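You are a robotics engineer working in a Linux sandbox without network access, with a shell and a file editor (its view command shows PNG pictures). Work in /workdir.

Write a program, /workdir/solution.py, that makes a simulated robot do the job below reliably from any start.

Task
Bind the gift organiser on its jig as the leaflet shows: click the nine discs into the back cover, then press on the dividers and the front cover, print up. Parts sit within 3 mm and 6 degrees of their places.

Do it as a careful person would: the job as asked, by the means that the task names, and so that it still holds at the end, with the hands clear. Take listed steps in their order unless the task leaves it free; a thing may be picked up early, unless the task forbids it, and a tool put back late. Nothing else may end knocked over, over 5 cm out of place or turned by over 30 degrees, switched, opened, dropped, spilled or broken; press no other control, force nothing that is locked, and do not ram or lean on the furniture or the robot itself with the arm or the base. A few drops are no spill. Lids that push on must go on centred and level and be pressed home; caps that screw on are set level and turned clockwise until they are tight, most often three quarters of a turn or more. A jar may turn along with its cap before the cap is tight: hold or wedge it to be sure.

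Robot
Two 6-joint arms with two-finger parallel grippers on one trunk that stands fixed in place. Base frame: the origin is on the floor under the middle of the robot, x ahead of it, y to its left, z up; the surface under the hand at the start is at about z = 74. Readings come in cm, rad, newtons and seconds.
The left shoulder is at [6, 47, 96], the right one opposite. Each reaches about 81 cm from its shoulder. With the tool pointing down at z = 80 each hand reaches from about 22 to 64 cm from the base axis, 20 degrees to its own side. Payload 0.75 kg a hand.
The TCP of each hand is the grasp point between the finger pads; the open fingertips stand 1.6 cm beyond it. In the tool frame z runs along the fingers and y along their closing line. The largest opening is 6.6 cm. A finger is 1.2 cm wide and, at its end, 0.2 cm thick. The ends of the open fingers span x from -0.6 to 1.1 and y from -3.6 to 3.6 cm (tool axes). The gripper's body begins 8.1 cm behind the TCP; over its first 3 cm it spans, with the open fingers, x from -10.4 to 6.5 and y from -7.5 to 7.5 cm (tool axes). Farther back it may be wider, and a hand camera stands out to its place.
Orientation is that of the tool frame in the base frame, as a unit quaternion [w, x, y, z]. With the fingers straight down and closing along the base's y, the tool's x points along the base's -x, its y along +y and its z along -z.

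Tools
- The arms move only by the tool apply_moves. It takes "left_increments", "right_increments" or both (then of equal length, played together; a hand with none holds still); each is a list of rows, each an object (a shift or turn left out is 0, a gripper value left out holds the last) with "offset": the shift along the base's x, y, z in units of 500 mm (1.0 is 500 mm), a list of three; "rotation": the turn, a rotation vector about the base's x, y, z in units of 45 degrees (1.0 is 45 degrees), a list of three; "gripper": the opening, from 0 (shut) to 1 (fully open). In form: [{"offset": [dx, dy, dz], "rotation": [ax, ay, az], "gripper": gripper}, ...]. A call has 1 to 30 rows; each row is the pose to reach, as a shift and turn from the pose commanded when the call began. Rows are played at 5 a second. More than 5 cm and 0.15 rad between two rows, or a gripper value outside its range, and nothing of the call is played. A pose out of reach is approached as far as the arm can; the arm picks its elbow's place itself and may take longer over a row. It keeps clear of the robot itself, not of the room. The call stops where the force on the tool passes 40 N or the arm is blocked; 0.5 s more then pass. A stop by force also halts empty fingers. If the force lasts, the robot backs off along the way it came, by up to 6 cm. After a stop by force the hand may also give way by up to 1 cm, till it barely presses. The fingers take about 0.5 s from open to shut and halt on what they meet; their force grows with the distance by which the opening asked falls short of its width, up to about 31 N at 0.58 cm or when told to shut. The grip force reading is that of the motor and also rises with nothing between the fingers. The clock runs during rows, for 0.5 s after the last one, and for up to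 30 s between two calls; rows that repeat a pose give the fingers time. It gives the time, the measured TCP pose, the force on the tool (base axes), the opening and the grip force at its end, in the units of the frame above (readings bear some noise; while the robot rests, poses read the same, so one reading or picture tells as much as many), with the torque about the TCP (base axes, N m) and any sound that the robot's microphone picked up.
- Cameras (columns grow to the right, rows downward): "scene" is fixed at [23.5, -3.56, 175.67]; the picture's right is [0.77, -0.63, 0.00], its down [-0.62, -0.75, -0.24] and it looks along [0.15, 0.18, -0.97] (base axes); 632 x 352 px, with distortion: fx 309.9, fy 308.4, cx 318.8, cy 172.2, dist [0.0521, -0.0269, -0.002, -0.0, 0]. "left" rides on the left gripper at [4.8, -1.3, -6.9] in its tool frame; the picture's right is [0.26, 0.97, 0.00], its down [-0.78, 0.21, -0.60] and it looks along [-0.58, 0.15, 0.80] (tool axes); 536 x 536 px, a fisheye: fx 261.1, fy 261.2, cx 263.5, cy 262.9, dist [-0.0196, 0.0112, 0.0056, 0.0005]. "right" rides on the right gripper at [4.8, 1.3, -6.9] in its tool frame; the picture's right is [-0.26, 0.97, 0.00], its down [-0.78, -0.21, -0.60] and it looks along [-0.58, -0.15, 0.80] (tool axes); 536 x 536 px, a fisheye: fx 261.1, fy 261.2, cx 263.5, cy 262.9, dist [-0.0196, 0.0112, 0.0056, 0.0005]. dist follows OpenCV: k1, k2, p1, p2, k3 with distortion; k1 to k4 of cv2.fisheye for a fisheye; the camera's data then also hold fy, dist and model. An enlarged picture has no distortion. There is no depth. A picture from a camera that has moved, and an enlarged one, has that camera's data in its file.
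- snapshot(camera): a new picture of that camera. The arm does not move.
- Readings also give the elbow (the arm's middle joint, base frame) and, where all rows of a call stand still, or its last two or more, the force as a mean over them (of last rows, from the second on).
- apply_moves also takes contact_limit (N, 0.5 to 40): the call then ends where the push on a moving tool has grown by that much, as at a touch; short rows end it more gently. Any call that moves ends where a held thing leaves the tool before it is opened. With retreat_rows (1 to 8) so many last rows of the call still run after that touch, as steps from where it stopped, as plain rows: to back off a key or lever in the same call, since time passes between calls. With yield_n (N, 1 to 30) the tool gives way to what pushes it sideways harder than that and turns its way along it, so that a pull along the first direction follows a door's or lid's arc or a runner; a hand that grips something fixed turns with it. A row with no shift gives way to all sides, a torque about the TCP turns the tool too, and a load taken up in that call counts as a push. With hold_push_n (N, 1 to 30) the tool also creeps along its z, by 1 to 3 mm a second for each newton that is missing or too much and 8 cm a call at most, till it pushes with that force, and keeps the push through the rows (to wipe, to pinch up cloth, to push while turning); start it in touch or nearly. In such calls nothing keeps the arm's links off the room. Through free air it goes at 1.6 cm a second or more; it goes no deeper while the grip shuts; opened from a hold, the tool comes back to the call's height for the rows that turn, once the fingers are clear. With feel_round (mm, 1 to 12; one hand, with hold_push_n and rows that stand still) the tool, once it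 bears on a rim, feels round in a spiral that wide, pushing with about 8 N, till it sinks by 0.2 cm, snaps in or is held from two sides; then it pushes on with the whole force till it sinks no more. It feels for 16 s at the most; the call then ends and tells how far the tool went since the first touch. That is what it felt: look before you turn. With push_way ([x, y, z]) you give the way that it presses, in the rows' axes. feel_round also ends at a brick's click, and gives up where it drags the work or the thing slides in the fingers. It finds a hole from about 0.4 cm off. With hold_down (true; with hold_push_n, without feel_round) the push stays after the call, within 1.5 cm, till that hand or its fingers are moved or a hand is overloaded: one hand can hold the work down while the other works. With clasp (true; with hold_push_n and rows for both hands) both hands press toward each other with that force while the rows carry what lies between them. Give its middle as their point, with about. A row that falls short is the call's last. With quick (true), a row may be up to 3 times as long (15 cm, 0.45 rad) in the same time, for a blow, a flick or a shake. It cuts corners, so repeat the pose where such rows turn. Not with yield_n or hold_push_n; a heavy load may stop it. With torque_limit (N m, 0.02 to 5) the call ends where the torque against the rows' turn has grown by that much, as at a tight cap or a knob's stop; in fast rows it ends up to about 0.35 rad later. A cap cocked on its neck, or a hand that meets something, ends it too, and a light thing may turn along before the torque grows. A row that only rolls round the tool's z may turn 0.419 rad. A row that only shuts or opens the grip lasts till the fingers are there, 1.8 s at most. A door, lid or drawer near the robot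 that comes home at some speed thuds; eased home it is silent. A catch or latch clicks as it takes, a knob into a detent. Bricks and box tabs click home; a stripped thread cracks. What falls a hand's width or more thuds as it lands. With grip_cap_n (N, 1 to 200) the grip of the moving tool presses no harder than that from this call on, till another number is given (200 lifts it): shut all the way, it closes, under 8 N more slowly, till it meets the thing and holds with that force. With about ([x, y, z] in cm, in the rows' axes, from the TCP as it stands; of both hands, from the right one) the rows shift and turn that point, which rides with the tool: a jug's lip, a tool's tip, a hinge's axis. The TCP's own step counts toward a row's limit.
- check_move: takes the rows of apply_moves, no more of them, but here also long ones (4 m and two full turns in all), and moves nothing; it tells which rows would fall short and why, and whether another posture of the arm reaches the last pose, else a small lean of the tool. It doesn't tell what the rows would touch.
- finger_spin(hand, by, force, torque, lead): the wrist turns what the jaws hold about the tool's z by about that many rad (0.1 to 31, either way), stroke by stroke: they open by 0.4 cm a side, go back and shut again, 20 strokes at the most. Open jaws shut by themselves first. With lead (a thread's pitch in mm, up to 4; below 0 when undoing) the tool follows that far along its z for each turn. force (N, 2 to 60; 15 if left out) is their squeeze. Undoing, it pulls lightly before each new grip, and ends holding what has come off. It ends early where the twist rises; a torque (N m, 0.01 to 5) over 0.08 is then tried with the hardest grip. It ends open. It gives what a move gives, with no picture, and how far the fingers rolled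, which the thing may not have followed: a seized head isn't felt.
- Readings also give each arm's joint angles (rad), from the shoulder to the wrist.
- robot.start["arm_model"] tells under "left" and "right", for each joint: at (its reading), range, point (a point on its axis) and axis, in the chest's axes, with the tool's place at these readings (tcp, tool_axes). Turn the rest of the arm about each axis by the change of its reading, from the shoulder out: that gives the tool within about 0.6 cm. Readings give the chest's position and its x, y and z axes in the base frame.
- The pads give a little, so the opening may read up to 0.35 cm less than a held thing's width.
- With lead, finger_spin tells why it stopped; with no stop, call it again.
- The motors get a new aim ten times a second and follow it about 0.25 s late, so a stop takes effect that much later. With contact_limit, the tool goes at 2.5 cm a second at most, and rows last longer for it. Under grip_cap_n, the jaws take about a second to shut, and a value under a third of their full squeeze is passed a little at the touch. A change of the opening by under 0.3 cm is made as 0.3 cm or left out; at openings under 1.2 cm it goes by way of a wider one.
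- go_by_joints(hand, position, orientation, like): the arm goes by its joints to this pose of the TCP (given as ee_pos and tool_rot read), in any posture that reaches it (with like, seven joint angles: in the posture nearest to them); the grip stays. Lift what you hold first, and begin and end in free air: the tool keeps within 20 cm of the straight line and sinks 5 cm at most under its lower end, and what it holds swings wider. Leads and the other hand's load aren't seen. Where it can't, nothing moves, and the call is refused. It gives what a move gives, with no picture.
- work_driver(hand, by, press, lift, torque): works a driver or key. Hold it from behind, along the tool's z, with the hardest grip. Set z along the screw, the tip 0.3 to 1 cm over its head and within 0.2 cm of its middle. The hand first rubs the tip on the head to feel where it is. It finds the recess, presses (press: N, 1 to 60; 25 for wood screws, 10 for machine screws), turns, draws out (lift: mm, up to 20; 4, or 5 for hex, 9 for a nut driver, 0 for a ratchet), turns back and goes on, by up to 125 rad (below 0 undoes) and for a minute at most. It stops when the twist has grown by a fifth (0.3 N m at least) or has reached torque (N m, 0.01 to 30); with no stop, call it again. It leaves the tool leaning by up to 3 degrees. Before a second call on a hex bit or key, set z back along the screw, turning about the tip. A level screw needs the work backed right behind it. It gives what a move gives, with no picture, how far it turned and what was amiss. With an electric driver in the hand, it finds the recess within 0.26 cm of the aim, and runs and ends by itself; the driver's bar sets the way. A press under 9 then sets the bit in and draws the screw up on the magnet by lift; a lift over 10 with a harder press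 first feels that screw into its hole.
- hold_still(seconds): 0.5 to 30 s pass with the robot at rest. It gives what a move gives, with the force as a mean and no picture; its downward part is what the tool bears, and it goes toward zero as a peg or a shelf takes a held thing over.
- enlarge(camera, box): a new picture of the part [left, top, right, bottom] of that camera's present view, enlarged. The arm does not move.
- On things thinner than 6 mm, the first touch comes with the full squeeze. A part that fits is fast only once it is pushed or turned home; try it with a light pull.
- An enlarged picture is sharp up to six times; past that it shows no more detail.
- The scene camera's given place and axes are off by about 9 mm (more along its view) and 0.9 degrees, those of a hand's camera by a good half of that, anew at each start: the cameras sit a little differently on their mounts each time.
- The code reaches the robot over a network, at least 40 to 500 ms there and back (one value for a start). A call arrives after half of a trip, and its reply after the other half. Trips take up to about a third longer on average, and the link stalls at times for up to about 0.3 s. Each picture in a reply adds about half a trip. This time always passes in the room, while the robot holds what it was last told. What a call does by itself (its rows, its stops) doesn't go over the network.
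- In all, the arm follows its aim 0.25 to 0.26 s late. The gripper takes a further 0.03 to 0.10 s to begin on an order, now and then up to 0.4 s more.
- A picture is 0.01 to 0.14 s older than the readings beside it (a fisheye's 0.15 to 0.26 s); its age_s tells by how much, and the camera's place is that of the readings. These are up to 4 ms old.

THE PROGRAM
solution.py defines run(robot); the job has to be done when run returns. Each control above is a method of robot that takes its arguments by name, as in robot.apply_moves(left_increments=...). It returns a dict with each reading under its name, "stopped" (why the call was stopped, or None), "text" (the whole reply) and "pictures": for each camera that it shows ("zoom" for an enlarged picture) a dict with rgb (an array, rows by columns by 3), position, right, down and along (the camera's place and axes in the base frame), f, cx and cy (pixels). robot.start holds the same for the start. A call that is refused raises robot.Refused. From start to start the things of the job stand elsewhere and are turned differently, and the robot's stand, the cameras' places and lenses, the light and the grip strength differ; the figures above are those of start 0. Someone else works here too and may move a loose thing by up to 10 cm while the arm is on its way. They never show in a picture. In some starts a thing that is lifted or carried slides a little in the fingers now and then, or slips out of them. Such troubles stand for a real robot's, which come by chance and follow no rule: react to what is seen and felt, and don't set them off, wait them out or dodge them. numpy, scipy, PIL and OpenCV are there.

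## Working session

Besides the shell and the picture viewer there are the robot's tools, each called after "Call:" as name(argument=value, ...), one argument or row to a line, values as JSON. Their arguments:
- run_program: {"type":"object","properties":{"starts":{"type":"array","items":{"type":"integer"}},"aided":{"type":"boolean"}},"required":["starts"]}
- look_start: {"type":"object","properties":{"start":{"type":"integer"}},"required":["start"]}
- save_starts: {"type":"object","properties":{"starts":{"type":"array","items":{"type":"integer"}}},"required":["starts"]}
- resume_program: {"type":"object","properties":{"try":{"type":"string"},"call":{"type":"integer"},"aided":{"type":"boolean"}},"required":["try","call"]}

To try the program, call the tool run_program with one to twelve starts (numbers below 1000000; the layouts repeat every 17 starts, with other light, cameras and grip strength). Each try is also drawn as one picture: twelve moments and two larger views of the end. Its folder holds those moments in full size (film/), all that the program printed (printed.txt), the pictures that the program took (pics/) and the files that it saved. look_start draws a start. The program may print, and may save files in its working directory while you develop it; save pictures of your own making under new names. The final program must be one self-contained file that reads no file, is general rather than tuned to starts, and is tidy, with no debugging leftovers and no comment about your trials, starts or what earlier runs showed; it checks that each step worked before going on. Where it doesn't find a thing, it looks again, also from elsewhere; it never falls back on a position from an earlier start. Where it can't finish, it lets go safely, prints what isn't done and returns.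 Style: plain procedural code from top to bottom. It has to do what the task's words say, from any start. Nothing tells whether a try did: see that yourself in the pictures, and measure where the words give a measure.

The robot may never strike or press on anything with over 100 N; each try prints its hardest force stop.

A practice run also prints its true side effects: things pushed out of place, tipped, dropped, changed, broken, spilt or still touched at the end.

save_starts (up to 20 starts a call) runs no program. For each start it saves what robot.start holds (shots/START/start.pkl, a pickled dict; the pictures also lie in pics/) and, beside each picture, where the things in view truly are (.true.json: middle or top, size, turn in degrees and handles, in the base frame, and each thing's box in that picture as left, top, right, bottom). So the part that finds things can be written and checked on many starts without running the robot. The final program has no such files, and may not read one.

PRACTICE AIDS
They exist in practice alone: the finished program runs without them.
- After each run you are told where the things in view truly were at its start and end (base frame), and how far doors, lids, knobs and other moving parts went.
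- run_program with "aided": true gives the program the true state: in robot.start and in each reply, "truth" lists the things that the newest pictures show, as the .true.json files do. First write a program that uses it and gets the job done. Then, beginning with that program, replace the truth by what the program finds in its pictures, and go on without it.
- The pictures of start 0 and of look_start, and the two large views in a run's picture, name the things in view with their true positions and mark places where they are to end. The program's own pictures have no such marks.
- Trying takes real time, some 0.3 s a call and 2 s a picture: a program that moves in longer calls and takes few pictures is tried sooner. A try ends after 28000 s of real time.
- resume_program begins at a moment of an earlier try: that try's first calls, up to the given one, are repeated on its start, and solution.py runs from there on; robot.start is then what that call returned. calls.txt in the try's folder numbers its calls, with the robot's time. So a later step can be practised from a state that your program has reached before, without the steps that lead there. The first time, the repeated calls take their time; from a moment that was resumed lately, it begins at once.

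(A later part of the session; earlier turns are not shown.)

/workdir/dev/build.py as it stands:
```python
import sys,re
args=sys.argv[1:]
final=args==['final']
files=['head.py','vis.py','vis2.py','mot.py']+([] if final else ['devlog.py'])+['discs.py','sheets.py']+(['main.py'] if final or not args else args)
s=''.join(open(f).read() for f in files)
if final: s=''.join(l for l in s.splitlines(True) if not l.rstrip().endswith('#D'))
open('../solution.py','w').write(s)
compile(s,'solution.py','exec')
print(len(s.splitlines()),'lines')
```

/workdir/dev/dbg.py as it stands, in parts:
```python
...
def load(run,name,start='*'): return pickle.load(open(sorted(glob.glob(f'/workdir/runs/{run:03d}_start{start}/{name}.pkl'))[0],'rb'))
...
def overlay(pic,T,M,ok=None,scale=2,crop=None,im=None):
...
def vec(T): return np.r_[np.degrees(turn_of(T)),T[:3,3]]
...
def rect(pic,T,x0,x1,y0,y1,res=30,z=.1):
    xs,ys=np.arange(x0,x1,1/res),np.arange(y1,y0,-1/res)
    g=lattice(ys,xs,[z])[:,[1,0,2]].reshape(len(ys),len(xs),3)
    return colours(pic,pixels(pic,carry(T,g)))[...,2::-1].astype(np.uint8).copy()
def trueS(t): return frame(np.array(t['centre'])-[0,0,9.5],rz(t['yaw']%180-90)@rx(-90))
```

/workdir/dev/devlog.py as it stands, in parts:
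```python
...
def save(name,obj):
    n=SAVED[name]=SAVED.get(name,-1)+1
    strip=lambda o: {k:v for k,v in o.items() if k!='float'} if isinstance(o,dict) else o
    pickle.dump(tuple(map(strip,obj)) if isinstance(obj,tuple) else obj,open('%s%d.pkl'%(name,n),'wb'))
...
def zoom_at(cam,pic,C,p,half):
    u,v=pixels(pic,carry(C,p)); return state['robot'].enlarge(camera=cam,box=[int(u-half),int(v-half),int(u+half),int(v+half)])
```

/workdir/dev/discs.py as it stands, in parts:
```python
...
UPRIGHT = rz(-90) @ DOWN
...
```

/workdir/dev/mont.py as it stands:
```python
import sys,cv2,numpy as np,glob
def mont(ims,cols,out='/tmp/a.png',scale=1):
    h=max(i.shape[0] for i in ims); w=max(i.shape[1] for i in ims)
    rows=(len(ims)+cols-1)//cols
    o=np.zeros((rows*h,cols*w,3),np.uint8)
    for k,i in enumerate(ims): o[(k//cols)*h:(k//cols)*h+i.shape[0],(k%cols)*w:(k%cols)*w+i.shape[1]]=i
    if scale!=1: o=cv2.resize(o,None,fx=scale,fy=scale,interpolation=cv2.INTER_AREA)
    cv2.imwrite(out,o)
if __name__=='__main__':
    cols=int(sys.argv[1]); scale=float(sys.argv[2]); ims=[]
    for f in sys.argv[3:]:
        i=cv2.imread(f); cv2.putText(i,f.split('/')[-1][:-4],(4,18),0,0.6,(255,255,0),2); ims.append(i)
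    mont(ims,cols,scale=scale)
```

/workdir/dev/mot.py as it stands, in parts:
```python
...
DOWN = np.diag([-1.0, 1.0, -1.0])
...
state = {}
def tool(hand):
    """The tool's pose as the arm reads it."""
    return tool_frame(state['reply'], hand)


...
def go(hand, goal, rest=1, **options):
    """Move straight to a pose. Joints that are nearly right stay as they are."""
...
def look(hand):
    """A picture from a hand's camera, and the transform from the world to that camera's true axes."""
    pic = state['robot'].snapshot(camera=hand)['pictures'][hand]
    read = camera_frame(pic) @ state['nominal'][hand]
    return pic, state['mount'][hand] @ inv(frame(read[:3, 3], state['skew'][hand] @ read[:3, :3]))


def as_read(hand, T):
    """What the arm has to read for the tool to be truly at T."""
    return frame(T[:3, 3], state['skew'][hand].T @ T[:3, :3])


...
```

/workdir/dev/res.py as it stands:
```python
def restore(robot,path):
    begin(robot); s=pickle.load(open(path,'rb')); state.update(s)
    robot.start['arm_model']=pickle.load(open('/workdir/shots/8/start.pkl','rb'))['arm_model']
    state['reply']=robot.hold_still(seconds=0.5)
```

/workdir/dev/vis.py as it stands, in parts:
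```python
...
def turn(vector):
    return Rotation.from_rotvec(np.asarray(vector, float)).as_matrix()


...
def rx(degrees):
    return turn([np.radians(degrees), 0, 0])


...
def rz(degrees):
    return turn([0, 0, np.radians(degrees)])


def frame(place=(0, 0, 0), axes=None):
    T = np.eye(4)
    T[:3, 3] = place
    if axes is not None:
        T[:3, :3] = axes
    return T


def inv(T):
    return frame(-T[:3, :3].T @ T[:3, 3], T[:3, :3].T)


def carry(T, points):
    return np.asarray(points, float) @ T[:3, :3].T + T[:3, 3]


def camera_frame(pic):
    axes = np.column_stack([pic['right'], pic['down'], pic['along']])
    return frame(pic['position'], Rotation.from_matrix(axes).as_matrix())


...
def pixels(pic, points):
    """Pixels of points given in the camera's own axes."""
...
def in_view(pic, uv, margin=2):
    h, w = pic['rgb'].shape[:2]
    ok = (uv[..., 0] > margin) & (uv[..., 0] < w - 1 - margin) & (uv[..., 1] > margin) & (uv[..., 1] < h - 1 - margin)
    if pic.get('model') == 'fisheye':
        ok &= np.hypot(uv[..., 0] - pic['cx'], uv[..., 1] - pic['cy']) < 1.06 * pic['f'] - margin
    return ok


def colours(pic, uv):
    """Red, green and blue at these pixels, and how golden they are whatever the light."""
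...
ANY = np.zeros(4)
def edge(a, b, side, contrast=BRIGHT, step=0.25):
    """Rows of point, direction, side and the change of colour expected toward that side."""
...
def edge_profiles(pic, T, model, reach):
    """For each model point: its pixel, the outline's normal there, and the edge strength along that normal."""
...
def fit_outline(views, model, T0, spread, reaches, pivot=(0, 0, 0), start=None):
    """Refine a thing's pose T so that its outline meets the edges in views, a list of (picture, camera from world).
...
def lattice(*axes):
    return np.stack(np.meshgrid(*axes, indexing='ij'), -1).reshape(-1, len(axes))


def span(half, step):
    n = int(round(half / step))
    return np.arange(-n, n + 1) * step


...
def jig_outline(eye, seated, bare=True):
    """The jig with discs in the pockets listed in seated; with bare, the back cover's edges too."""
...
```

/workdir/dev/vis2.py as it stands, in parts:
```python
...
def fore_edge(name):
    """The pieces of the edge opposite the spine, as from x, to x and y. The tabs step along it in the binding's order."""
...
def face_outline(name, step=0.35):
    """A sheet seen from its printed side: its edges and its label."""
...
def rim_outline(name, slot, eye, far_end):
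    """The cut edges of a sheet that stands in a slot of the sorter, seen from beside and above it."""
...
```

View /tmp/a.png

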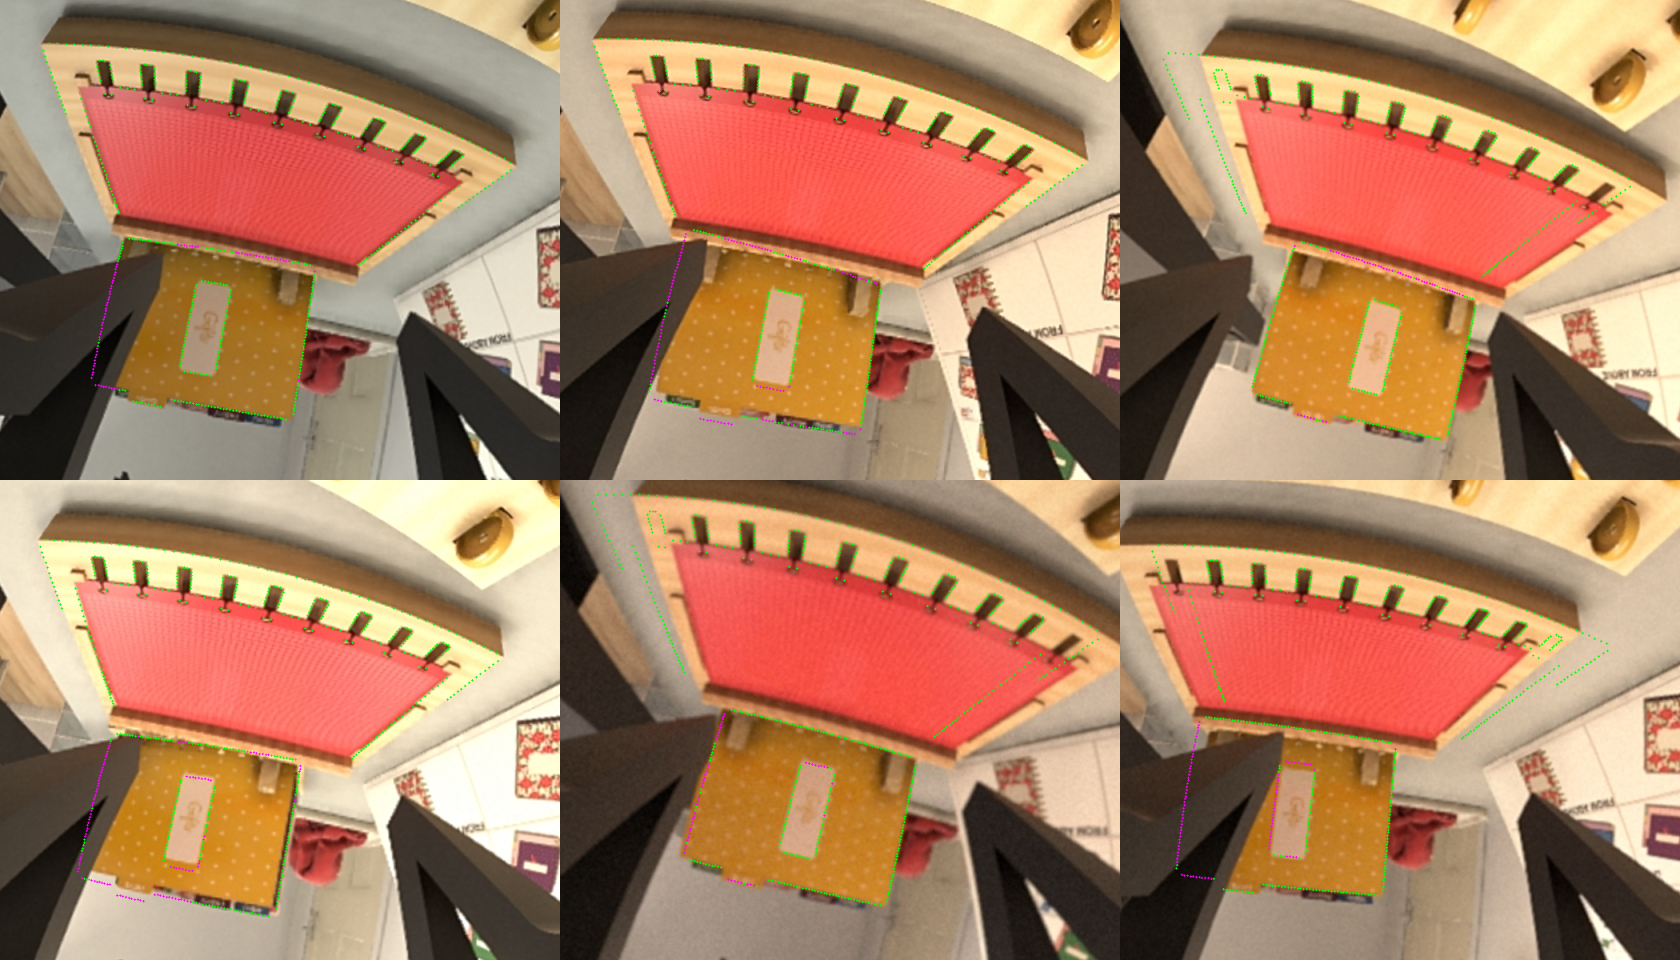

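```bash
cd /workdir/dev
cat > vis3.py <<'E'
def contrast_at(pic, T, model, normal, moves, pivot, gap):
    """How much contrast the outline shows after each of these moves (turn about pivot, then shift; its own axes)."""
    turned = np.einsum('sij,nj->sni', turn(moves[:, :3]), model[:, :3] - pivot) + (pivot + moves[:, None, 3:])
    uv = pixels(pic, carry(T, turned))
    change = colours(pic, uv + gap * normal) - colours(pic, uv - gap * normal)
    strength = np.where(model[:, 9:].any(1), np.einsum('snc,nc->sn', change, model[:, 9:]), np.linalg.norm(change[..., :3], axis=2))
    return np.where(in_view(pic, uv), np.tanh(strength / 50), 0).mean(1)


def search_pose(pic, T, model, spread, pivot, gaps=(5, 4, 3, 2.5, 2, 1.5), count=4000):
    """The pose near T at which the outline shows the most contrast: the best of many tries breed the next ones."""
    rng = np.random.default_rng(0)
    pivot = np.asarray(pivot, float)
    sigma = np.r_[np.radians(spread[:3]), spread[3:]]
    _, normal, _, _ = edge_profiles(pic, T, model, 1)
    moves = rng.normal(size=(3 * count, 6)) * sigma
    for n, gap in enumerate(gaps):
        scores = contrast_at(pic, T, model, normal, moves, pivot, gap) - 0.004 * ((moves / sigma) ** 2).sum(1)
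        best = moves[np.argsort(-scores)[:count // 40]]
        young = best[rng.integers(len(best), size=count)] + rng.normal(size=(count, 6)) * sigma * 0.35 * 0.7 ** n
        moves = np.vstack([best, young])
    return T @ frame(pivot + best[0, 3:], turn(best[0, :3])) @ frame(-pivot), scores.max()
E
echo "exec(open('vis3.py').read())" >> dbg.py
cat > t.py <<'E'
from dbg import *
import time
NAMES=['yellow','purple','blue','green','pink','floral']
ims=[]
rng=np.random.default_rng(1)
for s in (0,1,2,4,5,6,7,11,12):
  for e in (0,1,2):
    pic,C,name,tr,T,L,mount=load(17,f'edge{e}',s)
    R=trueS(tr['yellow']); t0=time.time()
    def model(R): 
        eye=inv(C@R)[:3,3]
        return np.vstack([rim_outline(n,k,eye,False) for k,n in enumerate(NAMES)])
    pivot=(inv(R)@T)[:3,3]
    out=[]
    for trial in range(2):
        R0=R@frame(rng.normal(size=3)*[.6,.3,.6]*trial)
        R1,sc=search_pose(pic,C@R0,model(R0)[::2],[3,3,3,.8,.5,.8],pivot)
        R2,on=fit_outline([(pic,C)],model,R0,[4,4,4,1,1,1],[4,3,2,2],pivot=pivot,start=inv(C)@R1)
        out.append(vec(frame(-pivot)@inv(R)@R2@frame(pivot)))
    print(s,e,round(sc,2),on.mean().round(2),out[0].round(1),np.abs(out[1]-out[0]).max().round(2),round(time.time()-t0,1))
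    ims.append(overlay(pic,C@R2,model(R2),on[0],crop=(100,0,500,290)))
mont([ims[i] for i in (0,1,2,24,25,26)],3,scale=.68)
E
python3 t.py
```

```text
0 0 0.45 0.44 [ 3.1  3.5  1.5 -0.3  0.3 -0.1] 0.0 5.5
0 1 0.53 0.52 [ 2.9  3.4  1.3 -0.3  0.4  0. ] 0.03 5.0
0 2 0.59 0.64 [ 3.1  3.4  1.7 -0.2  0.5 -0. ] 0.05 5.3
1 0 0.48 0.48 [ 1.3  2.9  0.7  0.2 -0.1 -0.3] 0.74 5.3
1 1 0.52 0.52 [ 1.3  2.9  0.6  0.3 -0.1 -0.2] 0.02 5.3
1 2 0.51 0.64 [ 2.3  3.2  0.8  0.2 -0.  -0.3] 0.04 5.4
2 0 0.52 0.52 [-2.6  0.9  0.7  0.7  0.3 -0.9] 0.0 5.3
2 1 0.49 0.5 [-2.5  0.7  0.7  0.7  0.4 -0.9] 0.07 5.3
2 2 0.54 0.64 [-2.1  1.1  0.9  0.7  0.6 -0.9] 0.0 5.6
4 0 0.42 0.44 [-0.4 -2.  -0.5 -0.2 -0.2  0.8] 0.0 5.3
4 1 0.47 0.5 [ 0.1 -2.1 -1.1 -0.3  0.   0.8] 0.37 5.2
4 2 0.62 0.62 [ 0.5 -1.7 -0.3 -0.3 -0.   0.8] 0.13 5.3
5 0 0.41 0.38 [ 1.2  4.8  3.3 -0.2  0.7 -1.1] 0.0 5.3
5 1 0.46 0.37 [ 0.4  4.8  3.2  0.   0.8 -1. ] 1.36 5.1
5 2 0.45 0.53 [ 2.6  5.2  3.5  0.1  0.8 -1.1] 0.04 4.7
6 0 0.4 0.45 [-3.8 -1.  -3.6  1.  -0.5 -0.2] 0.01 5.1
6 1 0.5 0.48 [-3.9 -1.7 -3.9  1.2 -0.5  0.1] 0.06 5.2
6 2 0.56 0.65 [-2.8 -1.2 -3.3  1.2 -0.5  0. ] 0.02 5.2
7 0 0.54 0.51 [-2.7  1.4  0.7  0.6  0.1 -0.8] 0.0 5.4
7 1 0.55 0.51 [-3.5  1.3  0.1  0.6  0.2 -0.7] 0.01 5.3
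7 2 0.58 0.64 [-2.7  1.6  0.8  0.7  0.3 -0.8] 0.01 5.2
11 0 0.45 0.4 [-0.6 -0.3  2.1  0.1  0.4 -0.6] 0.0 5.4
11 1 0.48 0.47 [-0.7 -0.6  1.9  0.2  0.4 -0.7] 0.0 5.2
11 2 0.55 0.6 [-0.3 -0.   2.2  0.2  0.5 -0.7] 0.01 4.9
12 0 0.44 0.4 [ 1.4  2.4  1.1 -0.1  0.3 -0.2] 0.03 5.1
12 1 0.54 0.49 [ 1.4  2.4  1.2  0.1  0.3 -0.3] 0.0 5.1
12 2 0.6 0.6 [ 1.9  2.9  1.2  0.2  0.4 -0.4] 0.01 5.0
```

View /tmp/a.png

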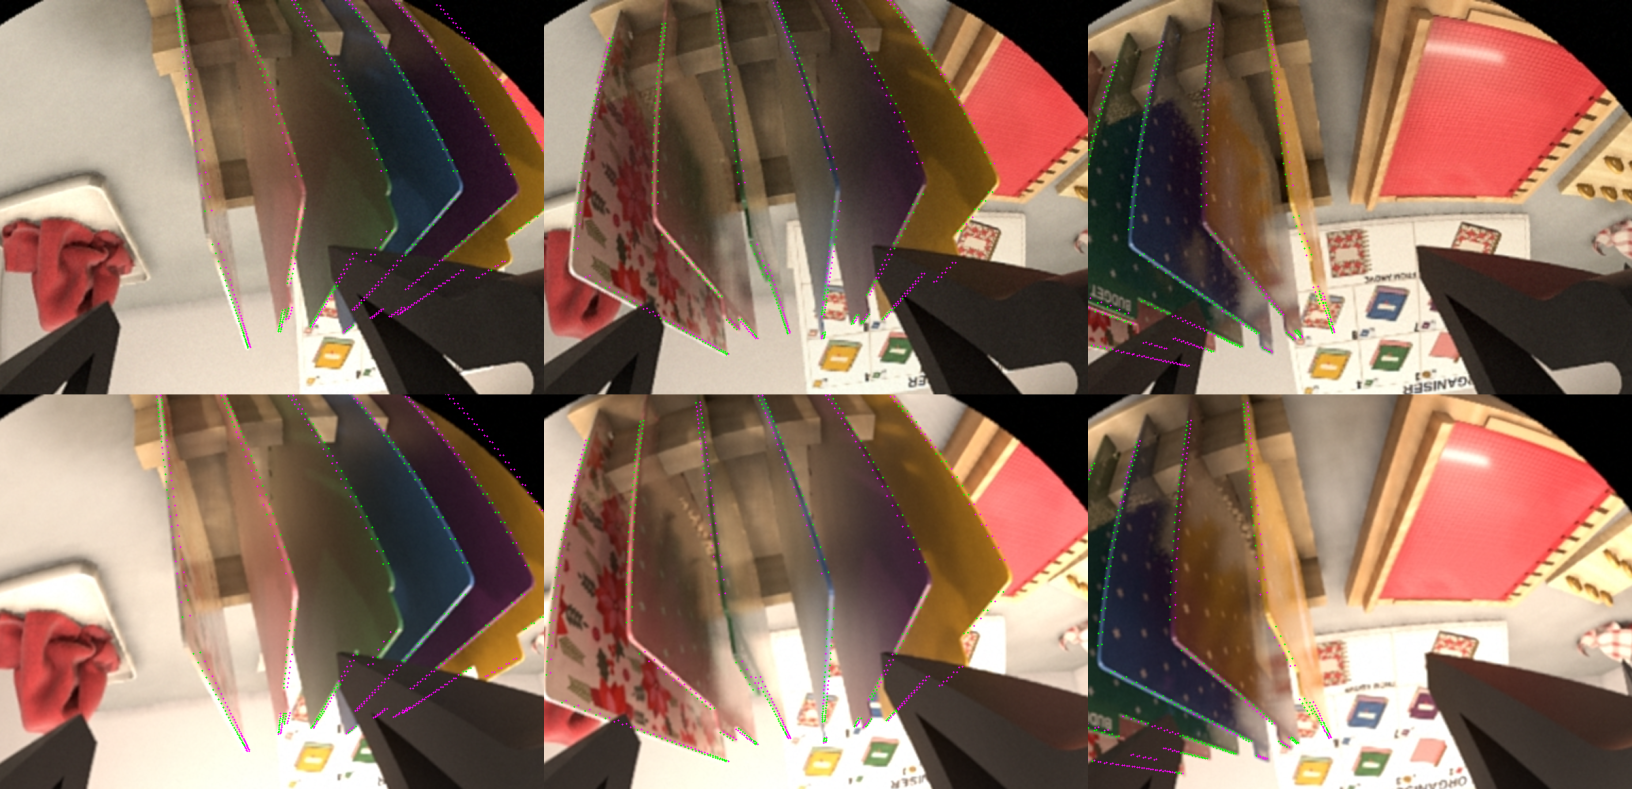

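```bash
cd /workdir/dev; cat > t.py <<'E'
from dbg import *
import time
from scipy.optimize import linear_sum_assignment
NAMES=['yellow','purple','blue','green','pink','floral']
res=[]
for s in (0,1,2,4,5,6,7,11,12):
  for e in (1,):
    pic,C,name,tr,T,L,mount=load(17,f'edge{e}',s)
    R=trueS(tr['yellow']); t0=time.time()
    def model(R,slots=range(6)): 
        eye=inv(C@R)[:3,3]
        return np.vstack([rim_outline(None,k,eye,False) for k in slots])
    pivot=(inv(R)@T)[:3,3]
    R1,sc=search_pose(pic,C@R,model(R)[::3],[3,3,3,.8,.5,.8],pivot,count=2400)
    R2,on=fit_outline([(pic,C)],model,R,[4,4,4,1,1,1],[4,3,2,2],pivot=pivot,start=inv(C)@R1)
    cols=[];offs=[]
    for k in range(6):
        M=model(R2,[k]); _,normal,_,_=edge_profiles(pic,C@R2,M,1)
        moves=lattice(np.radians(span(2,.1)),[0],[0],[0],[0],[0])
        a=moves[contrast_at(pic,C@R2,M,normal,moves,np.array([0,-2,-3.*k]),1.2).argmax(),:3]
        S=R2@frame([0,-2,-3.*k],turn(a))@frame([0,2,0]); offs.append(np.degrees(a[0]))
        pts=np.vstack([edge((-11.75,-12,0),(-11.75,-17.5,0),(1,0,0)),edge((-11.2,-18,0),(-6,-18,0),(1,0,0))])[:,:3]
        c=colours(pic,pixels(pic,carry(C@S,pts)))[:,:3]+5
        cols.append(np.median(c/c.sum(1,keepdims=True),0))
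    cols=np.array(cols); res.append(cols)
    print(s,round(sc,2),on.mean().round(2),vec(frame(-pivot)@inv(R)@R2@frame(pivot)).round(1),np.round(offs,1),round(time.time()-t0,1))
    print('   ',*[(100*c).round().astype(int) for c in cols])
print(np.mean(res,0)); print(np.std(res,0))
E
python3 t.py
```

```text
0 0.42 0.46 [ 2.9  3.5  1.3 -0.3  0.4  0. ] [0.1 0.1 0.2 0.9 0.  1.6] 1.2
    [48 36 17] [44 27 30] [31 33 36] [40 34 26] [44 29 27] [39 33 29]
1 0.45 0.44 [ 1.6  3.1  0.7  0.  -0.  -0.2] [ 0.5 -0.1 -0.1  1.1 -0.1  0.1] 1.0
    [51 35 14] [47 31 19] [34 32 34] [41 34 25] [47 28 26] [43 31 26]
2 0.39 0.37 [-2.2  1.9  1.4  0.7  0.4 -0.9] [-0.2 -0.4  0.5 -0.1  0.   1.2] 0.9
    [47 35 19] [47 32 21] [36 33 31] [33 38 28] [47 28 26] [39 33 28]
4 0.41 0.39 [-0.3  0.7 -2.4 -0.8  0.1  1.1] [-0.1  0.1  0.2 -1.5  0.2  0.4] 0.9
    [48 35 21] [46 31 23] [41 33 27] [42 34 24] [46 29 25] [41 33 26]
5 0.41 0.4 [-0.1  5.   3.1 -0.2  0.8 -0.8] [ 0.1  0.   0.3  0.7 -0.1 -0.3] 0.9
    [50 34 16] [45 29 25] [33 33 34] [40 35 25] [46 29 26] [44 30 25]
6 0.43 0.35 [-3.3 -1.1 -2.9  1.2 -0.6  0.1] [ 0.3 -0.2 -0.6  0.6  0.   1.2] 1.0
    [48 35 17] [45 31 23] [40 34 26] [38 35 25] [45 29 27] [39 33 28]
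7 0.48 0.45 [-3.3  1.3  0.2  0.6  0.2 -0.7] [-0.1  0.1  0.2  0.6  0.   1.5] 0.9
    [47 36 18] [45 27 30] [32 33 34] [38 35 26] [45 29 26] [39 33 28]
11 0.39 0.4 [-1.  -0.2  1.8  0.1  0.5 -0.6] [ 0.1  0.1 -0.5  0.8  0.1  1.6] 1.0
    [49 35 15] [46 28 28] [39 34 27] [40 34 25] [47 29 25] [40 33 28]
12 0.47 0.43 [ 1.2  2.6  1.  -0.   0.4 -0.2] [0.1 0.  0.2 0.7 0.1 1.9] 0.9
    [48 35 17] [45 28 29] [32 32 36] [40 34 26] [46 28 26] [41 33 27]
[[0.484 0.352 0.172]
 [0.455 0.294 0.255]
 [0.354 0.33  0.318]
 [0.392 0.347 0.255]
 [0.459 0.287 0.26 ]
 [0.407 0.323 0.273]]
[[0.013 0.005 0.02 ]
 [0.01  0.017 0.038]
 [0.036 0.005 0.038]
 [0.025 0.013 0.012]
 [0.008 0.005 0.006]
 [0.019 0.01  0.011]]
```

```bash
cd /workdir/dev
sed -i "s/'vis2.py','mot.py'/'vis2.py','vis3.py','mot.py'/" build.py
cat > e11.py <<'E'
WATCH = frame([1.5, 3, 25], rz(-8) @ rx(-32) @ UPRIGHT)
def run(robot):
    restore(robot,'/workdir/runs/012_start8/state0.pkl')
    J=state['jig']
    go('left',as_read('left',J@WATCH),grip=6.6,rest=2)
    pic,C=look('left'); save('watch',(pic,C@J)); z=zoom_at('left',pic,C,[39.4,-14,88],90); save('wz',(z['pictures']['zoom'],))
    for R,w in ((DOWN,6.6),(DOWN,2),(rz(90)@DOWN,2)):
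        go('right',frame([38,-4,99],R),grip=w,rest=2)
        pic,C=look('left'); z=zoom_at('left',pic,C,[38,-4,106],110); save('hand',(pic,C,tool('right'),z['pictures']['zoom']))
E
python3 build.py res.py e11.py
```

```text
762 lines
```

Call:
resume_program(
  try="012_start8",
  call=258,
)

```text
start 8: the program ran to its end; ended at 416 s after 13 calls; force stops 0; side effects: none; picture: runs/018_start8/film.png
truly, at the start (base frame, cm): gold binding disc middle [31.9, 38.4, 76.3], turned -85.0 degrees; gold binding disc middle [32.3, 33.2, 76.3], turned -85.0 degrees; gold binding disc middle [32.7, 28.0, 76.3], turned -85.0 degrees; gold binding disc middle [38.8, 39.0, 76.3], turned -85.0 degrees; gold binding disc middle [39.3, 33.8, 76.3], turned -85.0 degrees; gold binding disc middle [39.7, 28.6, 76.3], turned -85.0 degrees; gold binding disc middle [45.8, 39.5, 76.3], turned -85.0 degrees; gold binding disc middle [46.2, 34.4, 76.3], turned -85.0 degrees; gold binding disc middle [46.7, 29.2, 76.3], turned -85.0 degrees; green budget divider middle [39.4, -19.9, 84.7], turned 90.0 degrees; yellow gifts divider middle [39.4, -10.9, 84.7], turned 90.0 degrees; pink cards divider middle [39.4, -22.9, 84.7], turned 90.0 degrees; purple party divider middle [39.4, -13.9, 84.7], turned 90.0 degrees; blue menu divider middle [39.4, -16.9, 84.7], turned 90.0 degrees; floral front cover middle [39.4, -26.0, 84.7], turned -90.0 degrees; red check back cover middle [39.4, 7.8, 76.7], turned -90.0 degrees
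truly, at the end (base frame, cm): gold binding disc middle [44.5, 17.8, 77.2], turned -90.0 degrees; gold binding disc middle [36.9, 17.8, 77.2], turned -90.0 degrees; gold binding disc middle [29.2, 17.8, 77.2], turned -90.0 degrees; gold binding disc middle [47.0, 17.8, 77.2], turned -90.0 degrees; gold binding disc middle [39.4, 17.8, 77.2], turned -90.0 degrees; gold binding disc middle [31.8, 17.8, 77.2], turned -89.0 degrees; gold binding disc middle [49.6, 17.8, 77.2], turned -90.0 degrees; gold binding disc middle [41.9, 17.8, 77.2], turned -90.0 degrees; gold binding disc middle [34.3, 17.8, 77.2], turned -90.0 degrees; green budget divider middle [39.4, -19.9, 84.7], turned 90.0 degrees; yellow gifts divider middle [39.4, -10.9, 84.7], turned 90.0 degrees; pink cards divider middle [39.4, -22.9, 84.7], turned 90.0 degrees; purple party divider middle [39.4, -13.9, 84.7], turned 90.0 degrees; blue menu divider middle [39.4, -16.9, 84.7], turned 90.0 degrees; floral front cover middle [39.4, -26.0, 84.7], turned -90.0 degrees; red check back cover middle [39.4, 7.8, 76.7], turned -90.0 degrees
```

```bash
cd /workdir/dev; cat > t.py <<'E'
from dbg import *
bgr=lambda p: np.ascontiguousarray(p['rgb'][...,::-1])
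ims=[bgr(load(18,'watch0')[0]),bgr(load(18,'wz0')[0])]
for k in range(3):
    pic,C,T,z=load(18,f'hand{k}')
    ims.append(bgr(pic) if k==0 else None)
    pts=np.vstack([edge(a,b,(0,0,1),step=1)[:,:3] for a,b in [((0,-7.5,-8.1),(0,7.5,-8.1)),((-10.4,0,-8.1),(6.5,0,-8.1)),((0,0,-8),(0,0,2))]])
    ims.append(overlay(z,C@T,pts,scale=1))
mont([i for i in ims if i is not None],3)
E
python3 t.py
```

```text
(no output)
```

View /tmp/a.png

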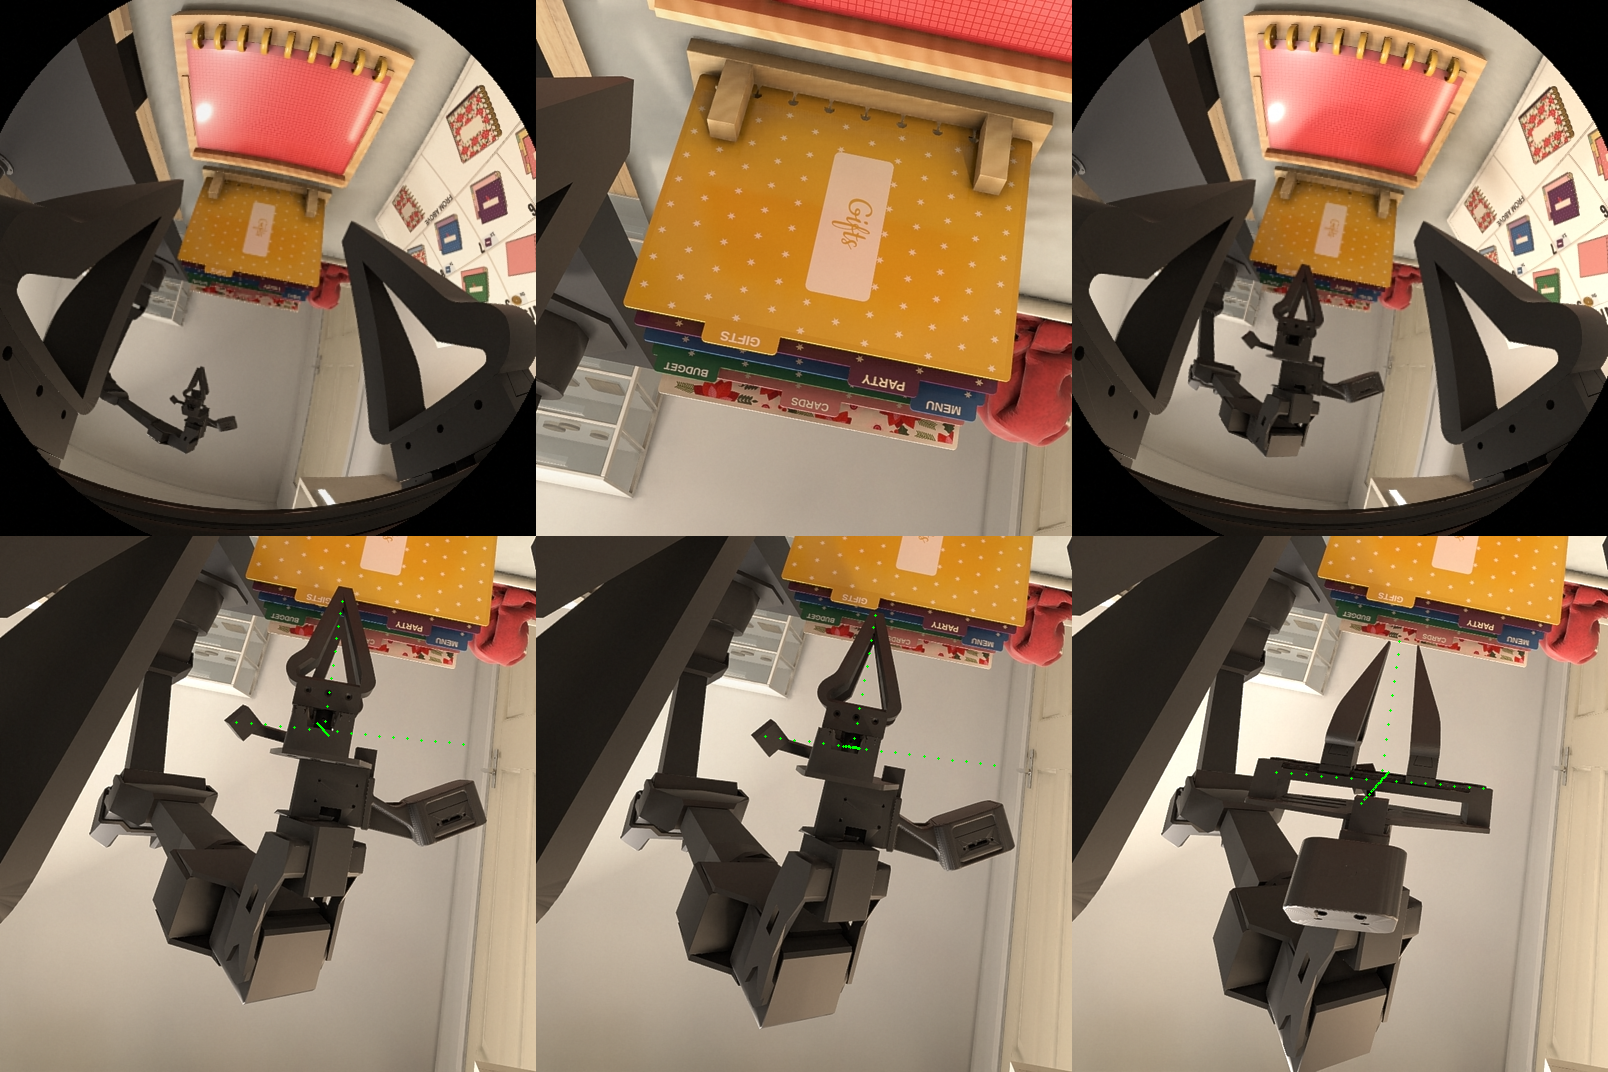

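```bash
cd /workdir/dev
cat > t.py <<'E'
from dbg import *
import time
pic,CJ=load(18,'watch0'); z,=load(18,'wz0')
m=lambda T: jig_outline(inv(CJ@T)[:3,3],range(9),True)
t0=time.time()
T,sc=search_pose(pic,CJ,m(np.eye(4))[::3],[4,4,4,.5,.5,.5],(1.5,3,25),count=2400); T=inv(CJ)@T; print(vec(T),sc,time.time()-t0)
T,on=fit_outline([(pic,CJ)],m,np.eye(4),[5,5,5,1,1,1],[4,3,2,2],pivot=(1.5,3,25),start=T); print(vec(frame([-1.5,-3,-25])@T@frame([1.5,3,25])),on.mean())
CJ=CJ@T
r=rect(pic,CJ,-16,16,-26,4,res=25,z=0)
for x in range(-16,17,2): cv2.line(r,((x+16)*25,0),((x+16)*25,12),(255,255,0),1)
for y in range(-26,4,2): cv2.line(r,(0,(4-y)*25),(800 if y<-17 else 12,(4-y)*25),(255,255,0),1)
S=frame([0,-28.65,-1.37],rx(-90))
M=face_outline('yellow')
S1,on=fit_outline([(z,CJ)],M,S,[1,3,.5,2,.3,2],[12,8,5,3,2],pivot=(0,-9,0)); print(vec(inv(S)@S1),on.mean())
im=overlay(z,CJ@S1,M,on[0],scale=1.4)
for k,n in enumerate(['yellow','purple','blue','green','pink','floral']):
    overlay(z,CJ@S1@frame([0,0,-3*k]),np.vstack([edge((a,y,.1),(b,y,.1),(0,1,0),ANY,.5) for a,b,y in fore_edge(n)]),im=im,scale=1.4)
mont([r,im],2)
E
python3 t.py
```

```text
[-1.957 -2.47  -0.337  1.298 -0.353 -0.027] 0.7316277802114515 0.3073735237121582
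[-2.753 -2.437 -0.018  0.207  0.775 -0.192] 0.8990825688073395
[ 0.967 -0.001 -0.609  0.129 -0.036 -0.164] 0.6351351351351351
```

View /tmp/a.png

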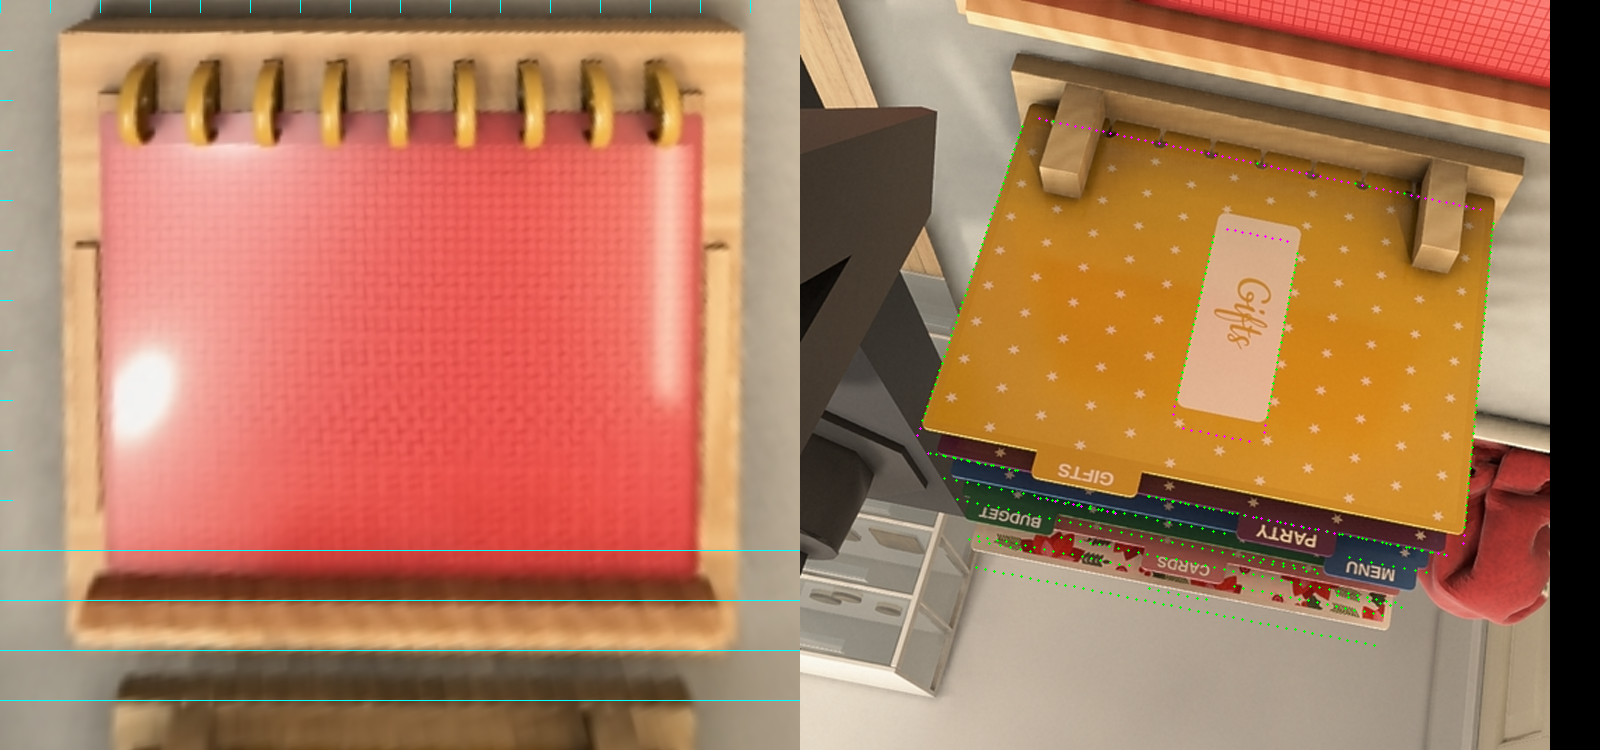

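```bash
cd /workdir/dev; cat > t.py <<'E'
from dbg import *
import time
pic,CJ=load(18,'watch0'); z,=load(18,'wz0')
def moved(M,T):
    M=M.copy(); M[:,:3]=carry(T,M[:,:3]); M[:,3:6]=M[:,3:6]@T[:3,:3].T; M[:,6:9]=M[:,6:9]@T[:3,:3].T; return M
S=frame([0,-28.65,8.13],rx(-89))@frame([0,9.5,0])
m=lambda T: np.vstack([jig_outline(inv(CJ@T)[:3,3],range(9),True),moved(face_outline('yellow'),S)])
T,sc=search_pose(pic,CJ,m(np.eye(4))[::3],[4,4,4,.5,.5,.5],(1.5,3,25),count=2400); T=inv(CJ)@T; print(vec(T),sc)
T,on=fit_outline([(pic,CJ),(z,CJ)],m,np.eye(4),[5,5,5,1,1,1],[4,3,2,2],pivot=(1.5,3,25),start=T); print(vec(frame([-1.5,-3,-25])@T@frame([1.5,3,25])),on.mean(1))
CJ=CJ@T
ims=[]
for h in (0,1.83):
    r=rect(pic,CJ,-16,16,-24,4,res=25,z=h)
    for x in range(-16,17,2): cv2.line(r,((x+16)*25,0),((x+16)*25,12),(255,255,0),1); cv2.line(r,((x+16)*25,680),((x+16)*25,700),(255,255,0),1)
    for y in range(-24,4,1): cv2.line(r,(0,(4-y)*25),(200 if y<-17 else 12,(4-y)*25),(255,255,0),1)
    ims.append(r)
mont(ims,2)
for h in (0.12,1.83):
  ys=np.arange(-17,-23,-.1); g=lattice(span(3,.2),ys,[h]).reshape(-1,len(ys),3)
  c=colours(pic,pixels(pic,carry(CJ,g))).mean(0)[:,:3]; d=np.diff(c,axis=0)
  print(h,[(round(ys[i]-.05,2),d[i].round().astype(int).tolist()) for i in range(1,len(d)-1) if np.linalg.norm(d[i])>max(np.linalg.norm(d[i-1]),np.linalg.norm(d[i+1]),6)])
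for y,h in ((-2,0),(-10,0),(-16,0),(-20.6,1.83)):
  xs=np.arange(11,16,.1)
  for s in (-1,1):
    g=lattice(y+span(.3,.1),s*xs,[h])[:,[1,0,2]].reshape(-1,len(xs),3)
    c=colours(pic,pixels(pic,carry(CJ,g))).mean(0)[:,:3]; d=np.diff(c,axis=0)
    print(y,s,[(round(xs[i]+.05,2),d[i].round().astype(int).tolist()) for i in range(1,len(d)-1) if np.linalg.norm(d[i])>max(np.linalg.norm(d[i-1]),np.linalg.norm(d[i+1]),8)])
E
python3 t.py | sed 's/np.float64//g'
```

```text
[-0.794 -2.788 -0.002  1.251 -0.398  0.075] 0.8046410340952029
[-1.98  -2.977  0.001  0.098  0.275 -0.699] [0.799 0.451]
0.12 [((-19.15), [-10, -4, -5]), ((-19.55), [-13, -2, -4]), ((-20.65), [19, 17, 14]), ((-21.85), [9, 11, 10]), ((-22.65), [-29, -24, -18])]
1.83 [((-17.85), [-14, -2, -5]), ((-18.95), [20, 19, 15]), ((-20.15), [9, 11, 10]), ((-20.75), [-30, -25, -19]), ((-21.85), [-4, -6, -7])]
-2 -1 [((12.45), [11, 21, 10]), ((14.05), [-33, -25, -17])]
-2 1 [((11.15), [-3, -12, -5]), ((11.85), [-9, -9, -10]), ((12.15), [18, 33, 22]), ((13.75), [-24, -16, -6])]
-10 -1 [((11.95), [-4, -6, -6]), ((12.35), [-23, -18, -24]), ((12.65), [35, 39, 34]), ((13.65), [2, 5, 7]), ((14.05), [-24, -18, -11])]
-10 1 [((11.35), [-3, -11, -10]), ((11.75), [-12, -14, -14]), ((12.35), [18, 27, 21]), ((13.25), [-6, -8, -7]), ((13.75), [-14, -6, 2])]
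-16 -1 [((11.95), [-5, -6, -6]), ((12.25), [-14, -10, -16]), ((12.55), [16, 20, 15]), ((13.95), [-19, -13, -7])]
-16 1 [((11.75), [-12, -5, -7]), ((12.05), [2, 18, 9]), ((12.25), [8, 19, 12]), ((13.65), [-18, -10, -3])]
-20.6 -1 [((11.25), [-5, -5, -5]), ((12.75), [-11, -8, -4])]
-20.6 1 [((12.45), [-8, -5, -2])]
```

View /tmp/a.png

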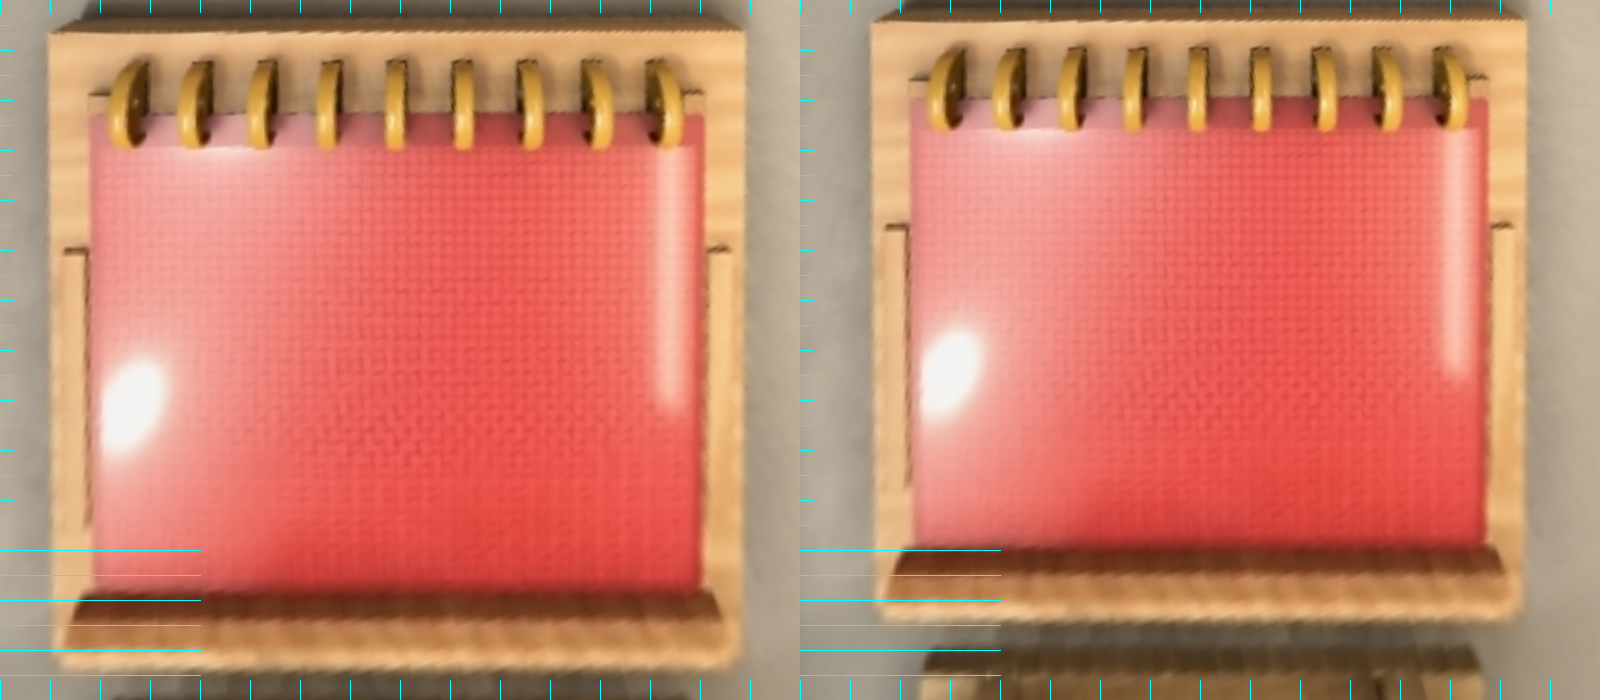

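```bash
cd /workdir/dev; cat > t.py <<'E'
from dbg import *
import time
pic,CJ=load(18,'watch0'); z,=load(18,'wz0')
def moved(M,T):
    M=M.copy(); M[:,:3]=carry(T,M[:,:3]); M[:,3:6]=M[:,3:6]@T[:3,:3].T; M[:,6:9]=M[:,6:9]@T[:3,:3].T; return M
S=frame([0,-28.65,8.13],rx(-89))@frame([0,9.5,0])
m=lambda T: np.vstack([jig_outline(inv(CJ@T)[:3,3],range(9),True),moved(face_outline('yellow'),S)])
T,sc=search_pose(pic,CJ,m(np.eye(4))[::3],[4,4,4,.5,.5,.5],(1.5,3,25),count=2400); T=inv(CJ)@T
T,on=fit_outline([(pic,CJ)],m,np.eye(4),[5,5,5,1,1,1],[4,3,2,2,2,2],pivot=(1.5,3,25),start=T); print(vec(frame([-1.5,-3,-25])@T@frame([1.5,3,25])),on.mean(1))
CJ=CJ@T
for p in (pic,z):
    S1,on=fit_outline([(p,CJ)],face_outline('yellow'),S,[3,3,3,2,2,2],[8,5,3,2,2,2] if p is z else [3,2,2,2],pivot=(0,-9,0)); print(vec(frame([0,9,0])@inv(S)@S1@frame([0,-9,0])),on.mean())
print(z.keys(), z['f'],z['cx'],z['cy'],vec(inv(camera_frame(pic))@camera_frame(z)))
for h in (0.12,1.83):
  ys=np.arange(-17,-23,-.1); g=lattice(span(3,.2),ys,[h]).reshape(-1,len(ys),3)
  c=colours(pic,pixels(pic,carry(CJ,g))).mean(0)[:,:3]; d=np.diff(c,axis=0)
  print(h,[(round(ys[i]-.05,2),d[i].round().astype(int).tolist()) for i in range(1,len(d)-1) if np.linalg.norm(d[i])>max(np.linalg.norm(d[i-1]),np.linalg.norm(d[i+1]),6)])
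for y,h in ((-2,0),(-10,0),(-16,0)):
  xs=np.arange(13,16,.05)
  for s in (-1,1):
    g=lattice(y+span(.3,.1),s*xs,[h])[:,[1,0,2]].reshape(-1,len(xs),3)
    c=colours(pic,pixels(pic,carry(CJ,g))).mean(0)[:,:3]; d=np.diff(c,axis=0)
    print(y,s,xs[d[:,0].argmin()].round(2))
mont([overlay(pic,CJ,m(np.eye(4)),scale=3,crop=(150,0,440,320)),overlay(z,CJ@S,face_outline('yellow'),scale=1.4)],2)
E
python3 t.py | sed 's/np.float64//g'
```

```text
[-0.747 -2.979  0.088 -0.052 -0.088 -0.116] [0.755]
[-2.136 -0.106 -0.002 -0.009 -0.09  -0.043] 0.9358108108108109
[-2.471  0.022 -0.05   0.102 -0.145 -0.077] 0.9087837837837838
dict_keys(['position', 'right', 'down', 'along', 'f', 'cx', 'cy', 'age_s', 'rgb', 'float']) 694.8 324.7 316.4 [ 0.004  0.003 -0.018  0.002 -0.013 -0.006]
0.12 [((-19.25), [-11, -3, -4]), ((-19.55), [-13, -2, -4]), ((-20.75), [19, 17, 14]), ((-21.95), [9, 11, 9]), ((-22.75), [-29, -24, -18])]
1.83 [((-17.85), [-13, -2, -5]), ((-18.95), [20, 18, 15]), ((-20.15), [9, 11, 10]), ((-20.85), [-30, -25, -19]), ((-21.95), [-4, -5, -7])]
-2 -1 13.65
-2 1 13.65
-10 -1 13.75
-10 1 13.65
-16 -1 13.75
-16 1 13.7
```

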